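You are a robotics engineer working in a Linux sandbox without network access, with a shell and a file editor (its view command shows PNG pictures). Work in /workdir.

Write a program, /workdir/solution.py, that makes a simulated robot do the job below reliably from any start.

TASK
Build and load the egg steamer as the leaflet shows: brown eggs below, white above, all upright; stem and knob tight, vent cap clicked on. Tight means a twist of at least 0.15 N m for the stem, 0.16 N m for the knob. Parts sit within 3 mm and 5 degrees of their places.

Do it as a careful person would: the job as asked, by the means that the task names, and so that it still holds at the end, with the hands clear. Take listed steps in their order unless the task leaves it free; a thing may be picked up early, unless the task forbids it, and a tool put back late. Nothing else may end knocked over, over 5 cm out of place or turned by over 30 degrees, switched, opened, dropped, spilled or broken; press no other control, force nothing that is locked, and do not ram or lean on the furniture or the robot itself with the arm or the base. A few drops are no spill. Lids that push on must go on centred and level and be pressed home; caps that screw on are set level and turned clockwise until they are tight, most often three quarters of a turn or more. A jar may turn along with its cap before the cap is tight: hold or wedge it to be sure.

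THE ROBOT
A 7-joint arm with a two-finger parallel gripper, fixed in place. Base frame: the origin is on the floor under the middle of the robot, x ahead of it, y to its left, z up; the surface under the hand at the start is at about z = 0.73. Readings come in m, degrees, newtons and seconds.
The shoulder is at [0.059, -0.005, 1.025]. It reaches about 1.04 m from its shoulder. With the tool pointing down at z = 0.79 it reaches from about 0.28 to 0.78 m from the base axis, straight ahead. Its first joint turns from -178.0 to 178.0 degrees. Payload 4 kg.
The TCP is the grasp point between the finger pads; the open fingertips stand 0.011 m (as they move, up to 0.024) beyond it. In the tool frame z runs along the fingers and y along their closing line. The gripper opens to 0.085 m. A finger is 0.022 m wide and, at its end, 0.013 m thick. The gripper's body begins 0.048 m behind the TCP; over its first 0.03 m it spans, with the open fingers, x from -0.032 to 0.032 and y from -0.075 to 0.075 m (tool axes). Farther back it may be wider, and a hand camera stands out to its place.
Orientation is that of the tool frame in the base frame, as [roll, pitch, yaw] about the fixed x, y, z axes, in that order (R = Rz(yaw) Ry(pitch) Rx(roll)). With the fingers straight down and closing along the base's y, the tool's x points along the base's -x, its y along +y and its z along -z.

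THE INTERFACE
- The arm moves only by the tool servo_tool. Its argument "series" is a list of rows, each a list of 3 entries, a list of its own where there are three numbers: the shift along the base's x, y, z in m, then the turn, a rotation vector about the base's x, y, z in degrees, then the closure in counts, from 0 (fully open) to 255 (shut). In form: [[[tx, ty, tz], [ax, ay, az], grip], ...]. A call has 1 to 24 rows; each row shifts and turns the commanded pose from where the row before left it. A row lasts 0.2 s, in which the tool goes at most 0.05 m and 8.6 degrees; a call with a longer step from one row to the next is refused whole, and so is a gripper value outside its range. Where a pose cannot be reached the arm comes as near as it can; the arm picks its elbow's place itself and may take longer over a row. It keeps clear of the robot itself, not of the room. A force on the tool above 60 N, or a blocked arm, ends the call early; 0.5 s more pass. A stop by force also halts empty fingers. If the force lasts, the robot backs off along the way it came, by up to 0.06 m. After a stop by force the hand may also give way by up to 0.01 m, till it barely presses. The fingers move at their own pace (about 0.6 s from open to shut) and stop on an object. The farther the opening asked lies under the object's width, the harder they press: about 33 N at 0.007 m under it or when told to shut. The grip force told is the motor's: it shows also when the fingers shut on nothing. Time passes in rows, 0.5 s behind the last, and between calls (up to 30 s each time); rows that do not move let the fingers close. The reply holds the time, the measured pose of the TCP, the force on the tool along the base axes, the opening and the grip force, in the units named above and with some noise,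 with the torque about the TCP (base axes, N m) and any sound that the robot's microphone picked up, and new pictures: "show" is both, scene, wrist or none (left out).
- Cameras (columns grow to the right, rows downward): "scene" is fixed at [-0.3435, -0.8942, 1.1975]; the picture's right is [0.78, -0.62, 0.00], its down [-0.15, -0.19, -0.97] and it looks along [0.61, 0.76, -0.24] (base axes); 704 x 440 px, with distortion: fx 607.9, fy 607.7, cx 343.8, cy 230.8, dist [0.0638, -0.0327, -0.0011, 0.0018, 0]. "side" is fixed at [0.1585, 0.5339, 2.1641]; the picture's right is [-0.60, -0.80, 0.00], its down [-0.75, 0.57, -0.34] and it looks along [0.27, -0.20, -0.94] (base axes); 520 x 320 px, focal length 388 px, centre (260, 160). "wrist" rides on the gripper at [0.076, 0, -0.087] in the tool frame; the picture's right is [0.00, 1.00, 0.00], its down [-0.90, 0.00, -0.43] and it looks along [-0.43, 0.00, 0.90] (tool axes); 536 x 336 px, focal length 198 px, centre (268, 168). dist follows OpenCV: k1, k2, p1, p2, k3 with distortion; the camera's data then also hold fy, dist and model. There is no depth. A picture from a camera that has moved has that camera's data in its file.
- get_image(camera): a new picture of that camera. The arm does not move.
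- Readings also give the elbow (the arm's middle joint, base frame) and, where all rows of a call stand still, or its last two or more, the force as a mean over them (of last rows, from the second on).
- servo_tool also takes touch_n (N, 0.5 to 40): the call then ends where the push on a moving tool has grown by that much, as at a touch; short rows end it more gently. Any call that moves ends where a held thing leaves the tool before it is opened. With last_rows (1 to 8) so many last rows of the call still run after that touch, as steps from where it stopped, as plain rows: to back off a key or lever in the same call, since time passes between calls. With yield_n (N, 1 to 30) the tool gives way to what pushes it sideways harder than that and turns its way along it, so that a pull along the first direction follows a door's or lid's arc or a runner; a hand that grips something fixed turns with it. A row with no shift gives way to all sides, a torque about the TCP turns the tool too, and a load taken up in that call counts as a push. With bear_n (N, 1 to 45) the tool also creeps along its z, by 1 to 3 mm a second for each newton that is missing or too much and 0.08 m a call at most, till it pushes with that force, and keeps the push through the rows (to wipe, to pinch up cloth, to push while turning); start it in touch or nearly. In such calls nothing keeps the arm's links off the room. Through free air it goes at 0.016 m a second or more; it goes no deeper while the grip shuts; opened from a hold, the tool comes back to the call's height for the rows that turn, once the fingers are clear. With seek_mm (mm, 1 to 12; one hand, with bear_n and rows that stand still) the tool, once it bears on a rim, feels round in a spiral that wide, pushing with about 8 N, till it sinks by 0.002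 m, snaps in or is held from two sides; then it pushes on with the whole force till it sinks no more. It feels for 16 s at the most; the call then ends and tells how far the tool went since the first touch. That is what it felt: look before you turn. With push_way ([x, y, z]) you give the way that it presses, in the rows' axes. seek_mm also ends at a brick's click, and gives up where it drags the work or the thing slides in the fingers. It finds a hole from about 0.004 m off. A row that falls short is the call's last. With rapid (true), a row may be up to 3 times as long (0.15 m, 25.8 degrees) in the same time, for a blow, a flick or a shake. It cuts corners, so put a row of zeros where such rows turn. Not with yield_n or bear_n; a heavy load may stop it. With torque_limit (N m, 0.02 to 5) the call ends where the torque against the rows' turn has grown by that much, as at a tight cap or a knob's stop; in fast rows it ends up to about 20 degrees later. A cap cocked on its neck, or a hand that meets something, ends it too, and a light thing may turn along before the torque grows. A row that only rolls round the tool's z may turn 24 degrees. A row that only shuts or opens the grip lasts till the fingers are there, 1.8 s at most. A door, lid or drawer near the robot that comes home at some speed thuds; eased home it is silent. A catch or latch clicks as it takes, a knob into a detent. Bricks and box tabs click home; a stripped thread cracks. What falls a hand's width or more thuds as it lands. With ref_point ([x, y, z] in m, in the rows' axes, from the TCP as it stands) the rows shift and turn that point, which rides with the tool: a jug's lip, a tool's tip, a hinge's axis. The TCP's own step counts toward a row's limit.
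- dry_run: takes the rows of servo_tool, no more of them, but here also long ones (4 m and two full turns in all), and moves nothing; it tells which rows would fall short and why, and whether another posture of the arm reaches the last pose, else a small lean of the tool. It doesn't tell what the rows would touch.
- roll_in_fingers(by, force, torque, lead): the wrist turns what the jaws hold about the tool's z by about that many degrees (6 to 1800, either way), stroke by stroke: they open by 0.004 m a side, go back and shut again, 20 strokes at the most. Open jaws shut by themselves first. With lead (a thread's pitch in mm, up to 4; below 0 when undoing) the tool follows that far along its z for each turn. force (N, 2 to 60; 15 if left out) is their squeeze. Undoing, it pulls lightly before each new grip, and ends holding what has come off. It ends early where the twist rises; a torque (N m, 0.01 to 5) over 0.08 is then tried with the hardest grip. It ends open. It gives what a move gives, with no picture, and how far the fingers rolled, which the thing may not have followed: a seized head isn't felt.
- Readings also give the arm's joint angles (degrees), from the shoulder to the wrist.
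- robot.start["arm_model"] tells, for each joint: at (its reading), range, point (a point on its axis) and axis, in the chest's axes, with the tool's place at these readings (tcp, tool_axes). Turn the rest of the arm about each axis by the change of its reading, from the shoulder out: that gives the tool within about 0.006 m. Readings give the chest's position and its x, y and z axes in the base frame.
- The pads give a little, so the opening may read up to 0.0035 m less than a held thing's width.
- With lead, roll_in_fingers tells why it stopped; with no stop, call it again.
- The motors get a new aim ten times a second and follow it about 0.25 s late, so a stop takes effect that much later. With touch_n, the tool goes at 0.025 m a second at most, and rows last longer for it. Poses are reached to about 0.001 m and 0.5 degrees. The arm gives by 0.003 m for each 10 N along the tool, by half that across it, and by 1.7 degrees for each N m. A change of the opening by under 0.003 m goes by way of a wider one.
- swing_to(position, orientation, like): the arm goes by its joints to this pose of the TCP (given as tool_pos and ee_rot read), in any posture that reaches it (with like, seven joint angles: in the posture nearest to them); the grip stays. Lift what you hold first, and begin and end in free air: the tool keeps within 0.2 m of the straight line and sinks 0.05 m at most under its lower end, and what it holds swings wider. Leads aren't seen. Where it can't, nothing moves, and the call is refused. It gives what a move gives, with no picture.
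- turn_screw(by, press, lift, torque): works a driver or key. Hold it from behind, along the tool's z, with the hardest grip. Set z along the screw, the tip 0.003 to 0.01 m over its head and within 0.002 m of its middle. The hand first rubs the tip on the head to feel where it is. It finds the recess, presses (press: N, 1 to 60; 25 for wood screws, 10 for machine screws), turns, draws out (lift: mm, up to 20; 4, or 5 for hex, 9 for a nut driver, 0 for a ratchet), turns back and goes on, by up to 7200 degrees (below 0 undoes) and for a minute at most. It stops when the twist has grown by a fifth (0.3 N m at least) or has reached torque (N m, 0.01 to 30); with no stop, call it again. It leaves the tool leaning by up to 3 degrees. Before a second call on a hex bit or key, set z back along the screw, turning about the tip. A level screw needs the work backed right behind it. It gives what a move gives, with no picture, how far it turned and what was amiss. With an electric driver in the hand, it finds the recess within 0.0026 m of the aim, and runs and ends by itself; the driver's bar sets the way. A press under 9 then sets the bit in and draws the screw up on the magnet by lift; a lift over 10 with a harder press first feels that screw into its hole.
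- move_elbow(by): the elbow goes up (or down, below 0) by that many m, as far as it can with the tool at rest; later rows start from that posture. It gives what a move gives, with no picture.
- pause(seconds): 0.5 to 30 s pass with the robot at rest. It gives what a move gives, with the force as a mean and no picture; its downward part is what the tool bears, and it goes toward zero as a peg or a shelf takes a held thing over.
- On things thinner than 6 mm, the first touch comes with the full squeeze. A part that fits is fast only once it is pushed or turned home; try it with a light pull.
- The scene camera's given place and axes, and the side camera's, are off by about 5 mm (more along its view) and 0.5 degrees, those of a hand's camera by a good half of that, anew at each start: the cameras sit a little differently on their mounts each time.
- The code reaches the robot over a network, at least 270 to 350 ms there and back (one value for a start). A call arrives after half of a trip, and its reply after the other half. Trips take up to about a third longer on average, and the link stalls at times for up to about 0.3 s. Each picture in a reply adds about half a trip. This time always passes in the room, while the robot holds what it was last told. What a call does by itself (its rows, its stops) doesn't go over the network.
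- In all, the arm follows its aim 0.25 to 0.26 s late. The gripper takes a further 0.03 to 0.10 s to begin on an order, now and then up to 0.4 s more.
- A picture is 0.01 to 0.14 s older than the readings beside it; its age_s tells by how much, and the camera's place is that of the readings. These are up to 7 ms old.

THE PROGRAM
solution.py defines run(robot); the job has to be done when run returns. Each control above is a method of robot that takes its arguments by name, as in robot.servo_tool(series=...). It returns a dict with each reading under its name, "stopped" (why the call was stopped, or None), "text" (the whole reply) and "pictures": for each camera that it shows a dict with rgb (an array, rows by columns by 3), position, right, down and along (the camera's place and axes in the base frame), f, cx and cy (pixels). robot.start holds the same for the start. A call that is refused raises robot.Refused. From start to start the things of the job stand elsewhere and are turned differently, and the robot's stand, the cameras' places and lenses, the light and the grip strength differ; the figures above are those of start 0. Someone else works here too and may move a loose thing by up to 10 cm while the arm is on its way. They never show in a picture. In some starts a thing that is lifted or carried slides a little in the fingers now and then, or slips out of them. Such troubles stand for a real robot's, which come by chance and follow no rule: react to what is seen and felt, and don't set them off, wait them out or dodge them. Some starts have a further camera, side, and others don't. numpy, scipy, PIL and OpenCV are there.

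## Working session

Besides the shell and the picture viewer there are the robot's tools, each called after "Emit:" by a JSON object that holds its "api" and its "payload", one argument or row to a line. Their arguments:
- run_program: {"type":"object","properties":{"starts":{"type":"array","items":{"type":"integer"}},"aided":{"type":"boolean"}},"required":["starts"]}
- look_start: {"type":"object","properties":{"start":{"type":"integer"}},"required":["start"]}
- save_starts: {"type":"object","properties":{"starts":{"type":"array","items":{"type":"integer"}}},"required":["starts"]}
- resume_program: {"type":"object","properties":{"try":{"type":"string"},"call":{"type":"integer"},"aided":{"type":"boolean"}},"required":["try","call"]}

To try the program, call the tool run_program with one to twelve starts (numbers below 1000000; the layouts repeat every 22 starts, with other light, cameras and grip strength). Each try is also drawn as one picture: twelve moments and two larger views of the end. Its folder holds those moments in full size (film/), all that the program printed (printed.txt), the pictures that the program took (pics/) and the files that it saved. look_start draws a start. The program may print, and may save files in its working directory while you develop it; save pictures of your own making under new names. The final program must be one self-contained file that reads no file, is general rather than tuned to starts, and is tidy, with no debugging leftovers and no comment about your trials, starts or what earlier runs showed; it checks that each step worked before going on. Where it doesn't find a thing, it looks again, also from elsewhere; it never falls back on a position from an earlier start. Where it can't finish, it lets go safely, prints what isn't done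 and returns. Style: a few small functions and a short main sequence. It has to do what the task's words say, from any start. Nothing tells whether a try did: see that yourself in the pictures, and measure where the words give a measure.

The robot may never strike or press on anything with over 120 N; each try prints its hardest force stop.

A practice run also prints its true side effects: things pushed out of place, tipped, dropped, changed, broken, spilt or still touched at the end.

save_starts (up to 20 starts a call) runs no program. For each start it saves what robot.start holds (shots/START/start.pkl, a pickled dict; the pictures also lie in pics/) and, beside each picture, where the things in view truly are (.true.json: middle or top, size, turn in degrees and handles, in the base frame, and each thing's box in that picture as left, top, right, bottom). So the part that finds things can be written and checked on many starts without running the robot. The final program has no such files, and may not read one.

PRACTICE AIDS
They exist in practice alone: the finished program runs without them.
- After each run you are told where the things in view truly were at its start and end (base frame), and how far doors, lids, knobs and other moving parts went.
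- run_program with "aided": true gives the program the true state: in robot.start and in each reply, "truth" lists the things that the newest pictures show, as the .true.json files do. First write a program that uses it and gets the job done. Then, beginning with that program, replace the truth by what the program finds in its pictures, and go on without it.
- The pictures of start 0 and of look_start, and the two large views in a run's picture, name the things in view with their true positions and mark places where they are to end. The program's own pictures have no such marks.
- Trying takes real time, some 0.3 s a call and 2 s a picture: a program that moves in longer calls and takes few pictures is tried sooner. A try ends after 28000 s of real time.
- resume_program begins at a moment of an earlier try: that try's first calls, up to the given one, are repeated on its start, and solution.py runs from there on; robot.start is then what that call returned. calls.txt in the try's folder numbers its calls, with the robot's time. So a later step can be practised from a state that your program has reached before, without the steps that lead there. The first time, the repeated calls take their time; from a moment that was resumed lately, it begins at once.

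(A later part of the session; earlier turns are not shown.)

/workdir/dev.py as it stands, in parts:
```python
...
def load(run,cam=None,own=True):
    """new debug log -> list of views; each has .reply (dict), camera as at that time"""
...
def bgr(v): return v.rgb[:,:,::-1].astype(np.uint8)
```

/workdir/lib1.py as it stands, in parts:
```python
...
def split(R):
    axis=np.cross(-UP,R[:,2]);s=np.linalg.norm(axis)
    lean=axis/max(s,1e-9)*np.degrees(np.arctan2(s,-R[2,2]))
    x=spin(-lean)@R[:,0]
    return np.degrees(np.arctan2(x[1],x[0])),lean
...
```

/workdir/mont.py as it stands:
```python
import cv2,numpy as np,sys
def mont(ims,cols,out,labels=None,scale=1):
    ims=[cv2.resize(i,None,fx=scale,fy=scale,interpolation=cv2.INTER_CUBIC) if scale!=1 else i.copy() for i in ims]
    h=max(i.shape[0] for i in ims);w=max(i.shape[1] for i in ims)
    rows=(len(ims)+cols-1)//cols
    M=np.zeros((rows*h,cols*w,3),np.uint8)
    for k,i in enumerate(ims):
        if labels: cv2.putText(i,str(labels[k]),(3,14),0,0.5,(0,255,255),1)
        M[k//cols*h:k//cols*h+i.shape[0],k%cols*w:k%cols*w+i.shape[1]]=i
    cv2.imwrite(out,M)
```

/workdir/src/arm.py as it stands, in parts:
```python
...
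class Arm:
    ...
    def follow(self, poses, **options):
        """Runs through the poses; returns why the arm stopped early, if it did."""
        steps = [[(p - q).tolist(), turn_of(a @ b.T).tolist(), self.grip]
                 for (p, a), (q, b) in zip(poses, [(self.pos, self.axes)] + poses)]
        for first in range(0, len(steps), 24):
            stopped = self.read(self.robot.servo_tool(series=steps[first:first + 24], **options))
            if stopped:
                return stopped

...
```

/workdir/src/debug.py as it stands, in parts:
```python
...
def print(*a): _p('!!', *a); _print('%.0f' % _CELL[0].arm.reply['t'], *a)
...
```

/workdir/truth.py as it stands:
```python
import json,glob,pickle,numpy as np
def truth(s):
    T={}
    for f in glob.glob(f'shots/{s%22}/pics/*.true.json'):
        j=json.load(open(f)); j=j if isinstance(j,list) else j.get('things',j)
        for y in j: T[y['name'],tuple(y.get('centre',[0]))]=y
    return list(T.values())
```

```bash
cd /workdir && grep '#' runs/018_start22/trace.txt | sed 's/servo_tool/st/; s/ q \[[^]]*\]//' | cut -c1-200 | awk '($1>=411&&$1<452)||($1>=645&&$1<663)||($1>=680&&$1<697)'
```

```text
 411.8      #169 st 15 {'touch_n': 5} [0.4732, 0.3365, 0.7803] F [0.0, -0.4, 0.3] Mz 0.04 w 0.0584 0.1 
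 416.4      #170 st 1  [0.4729, 0.3384, 0.7766] F [0.5, -0.6, 1.3] Mz -0.02 w 0.0584 0.1 
 417.5      #171 st 1  [0.4723, 0.3372, 0.7756] F [-0.7, 0.9, -0.1] Mz -0.02 w 0.0584 0.0 
 418.6      #172 st 1  [0.4727, 0.3382, 0.7757] F [-0.4, 0.0, -0.2] Mz 0.0 w 0.0584 0.1 
 419.7      #173 st 1  [0.4725, 0.3372, 0.7754] F [0.3, -0.1, -0.1] Mz 0.0 w 0.0584 0.0 
 420.8      #174 st 1  [0.4725, 0.3373, 0.7754] F [-0.1, 0.3, -0.3] Mz -0.04 w 0.0584 0.1 
 421.9      #175 st 1  [0.4725, 0.3373, 0.7755] F [-0.6, -0.3, 0.5] Mz -0.04 w 0.0421 11.8 ['mean force: [0.09, -0.17, 0.38]']
 423.2      #176 st 2  [0.4707, 0.3363, 0.8359] F [0.0, -0.8, 0.0] Mz 0.02 w 0.0421 11.5 
 424.4      #177 st 24  [0.5433, 0.1294, 0.9566] F [0.5, 0.0, -0.3] Mz -0.02 w 0.0421 10.8 
 430.4      #178 st 11  [0.5463, 0.0442, 0.9556] F [-0.8, 0.5, -0.6] Mz -0.02 w 0.0421 11.4 
 433.5      #179 st 4  [0.544, 0.0408, 0.8389] F [-0.8, 0.7, -0.4] Mz -0.02 w 0.0421 11.6 
 435.2      #181 st 2  [0.544, 0.0417, 0.7987] F [-0.4, 0.2, 0.5] Mz -0.01 w 0.0421 11.8 
 437.2      #182 st 8 {'touch_n': 3} [0.544, 0.0431, 0.7842] F [-0.2, -0.2, -1.0] Mz 0.03 w 0.0421 11.3 
 439.7      #183 st 1  [0.5447, 0.0416, 0.7822] F [-0.2, 0.1, -1.1] Mz 0.03 w 0.0421 11.4 
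 440.8      #184 st 1  [0.5434, 0.0414, 0.7823] F [-0.8, 0.7, 0.2] Mz 0.01 w 0.0421 11.4 
 441.8      #185 st 1  [0.5433, 0.0414, 0.7822] F [0.0, -0.8, -1.2] Mz 0.01 w 0.0421 11.3 
 442.9      #186 st 1  [0.5436, 0.0423, 0.7819] F [-0.4, 0.6, -0.2] Mz -0.01 w 0.0421 11.4 
 444.0      #187 st 1  [0.5444, 0.0416, 0.7827] F [-0.9, 0.8, 0.3] Mz 0.0 w 0.0421 11.4 
 445.1      #188 st 1  [0.5439, 0.0406, 0.7824] F [0.8, -0.3, -0.8] Mz -0.01 w 0.0421 11.3 
 446.1      #189 st 1  [0.5436, 0.0424, 0.7822] F [0.0, -0.3, -0.3] Mz -0.01 w 0.0421 10.8 
 447.2      #190 st 11 {'touch_n': 2} [0.5439, 0.0423, 0.7784] F [-0.4, 0.7, 0.4] Mz 0.02 w 0.0421 11.7 ["stopped in row 10: the force on the tool changed by as much as was asked; the commanded pose n
 450.1      #191 st 1  [0.5439, 0.0423, 0.7783] F [-1.1, -0.2, -0.3] Mz 0.01 w 0.0593 0.1 ['mean force: [0.04, -0.17, -0.03]']
 451.4      #192 st 3  [0.5443, 0.0432, 0.8396] F [0.4, 0.4, 0.1] Mz -0.02 w 0.0593 0.0 
 645.8      #300 st 1  [0.5093, 0.0885, 0.887] F [0.2, 0.4, -2.0] Mz 0.01 w 0.0257 25.1 
 647.6      #301 st 1  [0.5084, 0.0904, 0.8846] F [0.0, 0.3, -1.1] Mz -0.01 w 0.0257 25.4 
 648.7      #302 st 1  [0.5093, 0.0884, 0.8846] F [1.6, 0.6, -1.2] Mz -0.03 w 0.0257 25.7 
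 649.8      #303 st 1  [0.5096, 0.0896, 0.8844] F [0.2, -0.8, -0.7] Mz 0.0 w 0.0257 25.3 
 651.0      #304 st 1  [0.509, 0.0885, 0.8839] F [-0.4, -0.5, -0.5] Mz -0.02 w 0.0257 25.6 
 652.1      #305 st 1  [0.5088, 0.0902, 0.8842] F [-0.1, 0.3, 0.1] Mz 0.0 w 0.0257 26.0 
 653.1      #306 st 1  [0.5094, 0.0885, 0.8836] F [0.5, 0.3, -0.5] Mz 0.01 w 0.0257 25.9 
 654.3      #307 st 1  [0.5084, 0.0896, 0.8837] F [0.1, -0.6, -0.6] Mz -0.02 w 0.0257 25.6 
 655.3      #308 st 21 {'touch_n': 4} [0.5091, 0.0898, 0.8487] F [-0.3, -0.3, 0.6] Mz 0.01 w 0.0257 26.0 ["stopped in row 20: the force on the tool changed by as much as was asked; the commanded pose 
 660.3      #309 st 1  [0.5092, 0.0898, 0.8487] F [0.6, -0.3, 0.3] Mz 0.01 w 0.0415 0.1 ['mean force: [0.19, 0.12, 0.07]']
 661.6      #310 st 3  [0.5082, 0.09, 0.9092] F [-0.1, -0.6, -0.5] Mz 0.0 w 0.0415 0.1 
 680.7      #321 st 15 {'touch_n': 5} [0.6506, 0.0384, 0.7609] F [-0.2, 0.2, 0.2] Mz 0.0 w 0.0444 0.1 
 685.3      #322 st 1  [0.652, 0.0367, 0.7583] F [0.3, -0.3, 0.1] Mz -0.03 w 0.0444 0.0 
 686.3      #323 st 1  [0.6533, 0.0371, 0.7585] F [0.8, 0.1, 0.6] Mz 0.01 w 0.0444 0.1 
 687.4      #324 st 1  [0.6531, 0.0365, 0.7572] F [0.3, -0.4, 0.1] Mz 0.02 w 0.0444 0.0 
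 688.6      #325 st 1  [0.6532, 0.0366, 0.7583] F [-0.1, 0.5, -0.4] Mz -0.02 w 0.0444 0.0 
 689.7      #326 st 1  [0.652, 0.037, 0.7579] F [-0.3, 0.0, -0.2] Mz -0.02 w 0.0444 0.0 
 690.7      #327 st 1  [0.6529, 0.0363, 0.7579] F [-0.3, 0.5, -0.2] Mz -0.02 w 0.0444 0.1 
 691.9      #328 st 1  [0.6526, 0.0366, 0.758] F [0.3, -1.1, -0.2] Mz 0.03 w 0.0444 0.1 
 692.9      #329 st 1  [0.652, 0.0367, 0.7577] F [-0.7, -0.4, 0.9] Mz 0.01 w 0.0275 26.0 ['mean force: [0.16, 0.15, 0.06]']
 694.9      #330 st 3  [0.6513, 0.0364, 0.8177] F [0.0, 0.3, 0.9] Mz -0.01 w 0.0275 25.8 
 696.4      #331 st 16  [0.4466, 0.2008, 0.9695] F [-0.3, -1.2, 0.1] Mz -0.03 w 0.0275 25.1 
```

```bash
cd /workdir && grep -E '#(111|115|116|75) ' runs/018_start22/trace.txt; sed -n 110,120p runs/018_start22/calls.txt | cut -c1-200; ls runs | head -30; grep -il 'roll_in' runs/*/solution.py
```

```text
 160.3      #75 servo_tool 21 {'touch_n': 4} [0.5127, 0.0849, 0.7813] F [0.6, -0.5, 0.4] Mz -0.02 w 0.0247 25.1 q [-16, 47, -31, 100, 19, 41, 88] ["stopped in row 21: the force on the tool changed by as much as was asked; the commanded pose now lies on the row's line, as far along as the tool got"]
 227.4      #111 servo_tool 2 {'bear_n': 8, 'seek_mm': 4, 'push_way': [0, 0, -1]} [0.5127, 0.0878, 0.8156] F [0.1, 2.7, 1.2] Mz 0.02 w 0.0221 25.2 q [5, 41, -20, 98, 30, 50, 48] ['mean force: [-0.12, 2.04, 5.23]', 'the tool went since the first touch: [0.0, 0.0, -0.0069]', 'stopped in row 2: it sank and bears again, or is held from two sides; the commanded pose is now the measured one']
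 234.8      #115 roll_in_fingers 0 {'by': 720, 'force': 15, 'torque': 0.24, 'lead': 1} [0.513, 0.0854, 0.8148] F [-0.6, -0.6, 0.3] Mz 0.01 w 0.0324 0.0 q [27, 38, 25, 103, -22, 43, -82] ['mean force: [0.02, 0.07, -0.09]', 'fingers rolled: 720.0', 'strokes: 5']
 283.2      #116 roll_in_fingers 0 {'by': 720, 'force': 15, 'torque': 0.24, 'lead': 1} [0.5124, 0.0855, 0.8138] F [-0.3, 0.6, 0.0] Mz -0.01 w 0.0324 0.1 q [20, 37, 14, 103, -13, 41, -49] ['mean force: [-0.11, -0.09, -0.02]', 'fingers rolled: 355.0', 'strokes: 5', 'stopped: the twist at the wrist rose to the torque asked for']
110 227.4 s servo_tool
111 230.7 s servo_tool
112 232.2 s servo_tool
113 233.5 s servo_tool
114 234.8 s servo_tool
115 283.2 s roll_in_fingers
116 322.2 s roll_in_fingers
117 323.5 s servo_tool
118 324.8 s servo_tool
119 327.5 s servo_tool
120 328.6 s servo_tool
003_start18
004_start18
005_start18
006_start18
007_start18
008_start18
009_start18
010_start18
011_start18
012_start18
013_start0
013_start1
013_start14
013_start5
013_start6
013_start7
015_start23
016_start22
016_start24
016_start27
016_start28
016_start29
016_start32
016_start35
016_start36
016_start40
016_start43
017_start22
018_start22
runs/007_start18/solution.py
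runs/017_start22/solution.py
runs/018_start22/solution.py
```

```bash
cd /workdir && cat > t8.py <<'EOF'
from dev import *
V=load('018')
print(len(V),[(i,v.tag) for i,v in enumerate(V)])
ii=[i for i,v in enumerate(V) if v.tag=='inspect'][:8]
mont([bgr(V[i]) for i in ii]+[bgr(V[-1])],3,'v/a.png')
EOF
python3 t8.py
```

```text
85 [(0, 'survey'), (1, 'survey'), (2, 'survey'), (3, 'survey'), (4, 'survey'), (5, 'survey'), (6, 'survey'), (7, 'survey'), (8, 'survey'), (9, 'survey'), (10, 'survey'), (11, 'hunt'), (12, 'hunt'), (13, 'hunt'), (14, 'hunt'), (15, 'hunt'), (16, 'locate'), (17, 'locate'), (18, 'pick'), (19, 'locate'), (20, 'locate'), (21, 'set_on'), (22, 'locate'), (23, 'locate'), (24, 'pick'), (25, 'locate'), (26, 'locate'), (27, 'set_on'), (28, 'inspect'), (29, 'inspect'), (30, 'inspect'), (31, 'inspect'), (32, 'locate'), (33, 'locate'), (34, 'pick'), (35, 'seat_egg'), (36, 'locate'), (37, 'locate'), (38, 'pick'), (39, 'seat_egg'), (40, 'locate'), (41, 'locate'), (42, 'pick'), (43, 'seat_egg'), (44, 'locate'), (45, 'locate'), (46, 'pick'), (47, 'seat_egg'), (48, 'inspect'), (49, 'inspect'), (50, 'inspect'), (51, 'inspect'), (52, 'locate'), (53, 'locate'), (54, 'pick'), (55, 'locate'), (56, 'locate'), (57, 'set_on'), (58, 'locate'), (59, 'locate'), (60, 'pick'), (61, 'locate'), (62, 'locate'), (63, 'locate'), (64, 'locate'), (65, 'locate'), (66, 'locate'), (67, 'locate'), (68, 'locate'), (69, 'locate'), (70, 'locate'), (71, 'locate'), (72, 'locate'), (73, 'locate'), (74, 'locate'), (75, 'locate'), (76, 'locate'), (77, 'locate'), (78, 'locate'), (79, 'locate'), (80, 'locate'), (81, 'locate'), (82, 'locate'), (83, 'locate'), (84, 'locate')]
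```

View /workdir/v/a.png

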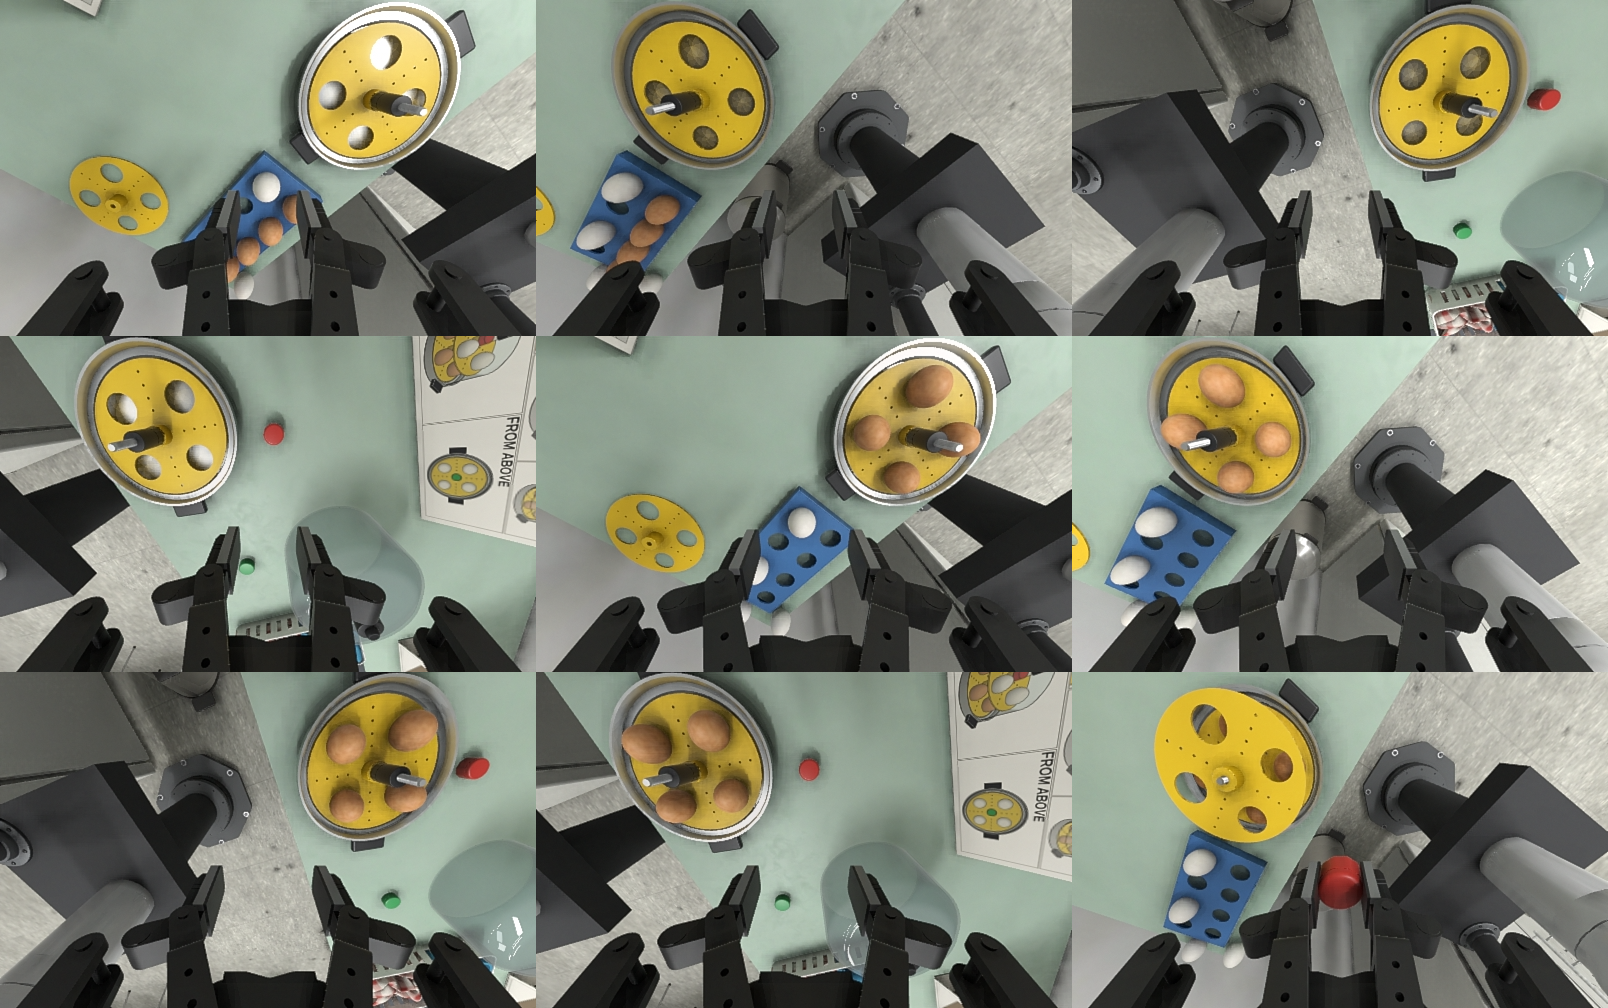

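```bash
cd /workdir && grep -n 'torque\|bear' runs/008_start18/solution.py | tail -8 | cut -c1-220; grep -i 'torque\|twist' runs/008_start18/printed.txt | tail -6 | cut -c1-330; cat > t9.py <<'EOF'
import pickle,glob,numpy as np
from truth import truth
for f in sorted(glob.glob('runs/01[56]_*/log.pkl')):
    s=int(f.split('start')[1].split('/')[0]);T=truth(s);L=pickle.load(open(f,'rb'));seen=set()
    for i,(tag,r) in enumerate(L):
        for t in r.get('truth') or []:
            if 'centre' not in t: continue
            d=min([np.linalg.norm(np.array(t['centre'])-u['centre']) for u in T if u['name']==t['name']] or [0])
            if d>0.004 and (t['name'],tuple(t['centre'])) not in seen: seen.add((t['name'],tuple(t['centre'])));print(s,i,tag,t['name'],t['centre'],round(d,3))
    del L
EOF
python3 t9.py
```

```text
84:        st=roll(a,280,24 if i<3 else 12,torque_limit=0.08,lead=0.001);a.say('roll');back=280
88:    a.rows([a.aim]*4,bear_n=12);a.say('bear');a.take(a.r,True)
roll t 152.8 [0.4863, 0.1311, 0.8158] e [0. 0. 0.] F [-0.9, 0.0, 0.3] M [-0.04, -0.01, -0.06] w 0.0215 8.7 q [  20   36    4  105   -4   40 -113] ['stopped in row 24: the torque grew by the amount asked; the commanded pose is now the measured one']
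```

```bash
cd /workdir && sed -n 86,100p runs/008_start18/solution.py | cut -c1-200; tail -22 runs/008_start18/printed.txt | cut -c1-170
```

```text
        if st:break
    a.fingers(255);a.take(a.r,True)
    a.rows([a.aim]*4,bear_n=12);a.say('bear');a.take(a.r,True)
    for i in range(12):
        roll(a,2,2);M=a.r['moment'][2];r=a.pic('t')
        print(round(split(a.axes)[0],1),M,a.r['contact_force'][2],a.r['text'].count('crack'),[t['yaw'] for t in r['truth'] if t['name'] in ('stem','steamer pan','egg rack')])
    a.save()
shut t 135.3 [0.4868, 0.1297, 0.8173] e [-0.2 -1.3 -0.3] F [-1.1, -2.4, -0.2] M [0.04, -0.02, -0.04] w 0.0217 8.7 q [-21  56 -66 103  58  62  90] ['mean force: [-0.78, -1
roll t 139.7 [0.487, 0.1316, 0.8166] e [ 0.   0.6 -0.3] F [-2.3, 1.9, 0.4] M [-0.01, 0.01, -0.02] w 0.0217 6.9 q [ 56  51  64 106 -54  60 -92] 
    [('steamer pan', [0.487, 0.131, 0.757], -95.0, 0), ('egg rack', [0.486, 0.131, 0.761], -95.0, 0), ('stem', [0.487, 0.131, 0.812], -19.0, 0)]
67.08959341049194
back t 145.9 [0.4875, 0.1304, 0.8157] e [ 0.5 -0.6 -1.2] F [-0.8, -0.7, -0.1] M [0.09, 0.0, 0.01] w 0.0325 0.0 q [-20  54 -63 103  56  60  92] 
shut t 147.3 [0.4875, 0.1307, 0.8161] e [ 0.5 -0.3 -0.8] F [0.0, -1.4, 0.0] M [-0.02, 0.03, 0.02] w 0.0221 8.5 q [-19  54 -62 103  56  60  92] ['mean force: [-0.35, 0.02,
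roll t 152.8 [0.4863, 0.1311, 0.8158] e [0. 0. 0.] F [-0.9, 0.0, 0.3] M [-0.04, -0.01, -0.06] w 0.0215 8.7 q [  20   36    4  105   -4   40 -113] ['stopped in row 24: the
    [('steamer pan', [0.486, 0.13, 0.757], -96.0, 0), ('egg rack', [0.485, 0.13, 0.761], -96.0, 0), ('stem', [0.486, 0.13, 0.811], 88.0, 0)]
93.94579482078552
bear t 156.7 [0.4863, 0.1311, 0.8158] e [0. 0. 0.] F [-3.5, -0.4, 11.6] M [-0.07, 0.12, 0.04] w 0.0215 30.4 q [  19   36    4  105   -3   40 -113] ['mean force: [-3.16, -
-101.1 0.08 12.7 0 [-96.0, -90.0, -96.0, 87.0]
-103.2 0.09 11.9 0 [-96.0, -90.0, -96.0, 85.0]
-105.2 0.12 11.2 0 [-96.0, -90.0, -96.0, 83.0]
-107.0 0.13 10.5 0 [-96.0, -90.0, -96.0, 81.0]
-108.9 0.16 12.4 0 [-96.0, -90.0, -97.0, 79.0]
-110.7 0.27 12.6 0 [-96.0, -90.0, -97.0, 78.0]
-112.7 0.29 12.1 0 [-96.0, -90.0, -97.0, 76.0]
-114.7 0.25 12.4 0 [-96.0, -90.0, -97.0, 75.0]
-116.6 0.33 10.8 0 [-96.0, -90.0, -97.0, 74.0]
-118.5 0.29 10.6 0 [-96.0, -90.0, -97.0, 73.0]
-120.7 0.34 10.5 0 [-96.0, -90.0, -97.0, 72.0]
-122.3 0.32 9.3 0 [-96.0, -90.0, -98.0, 72.0]
```

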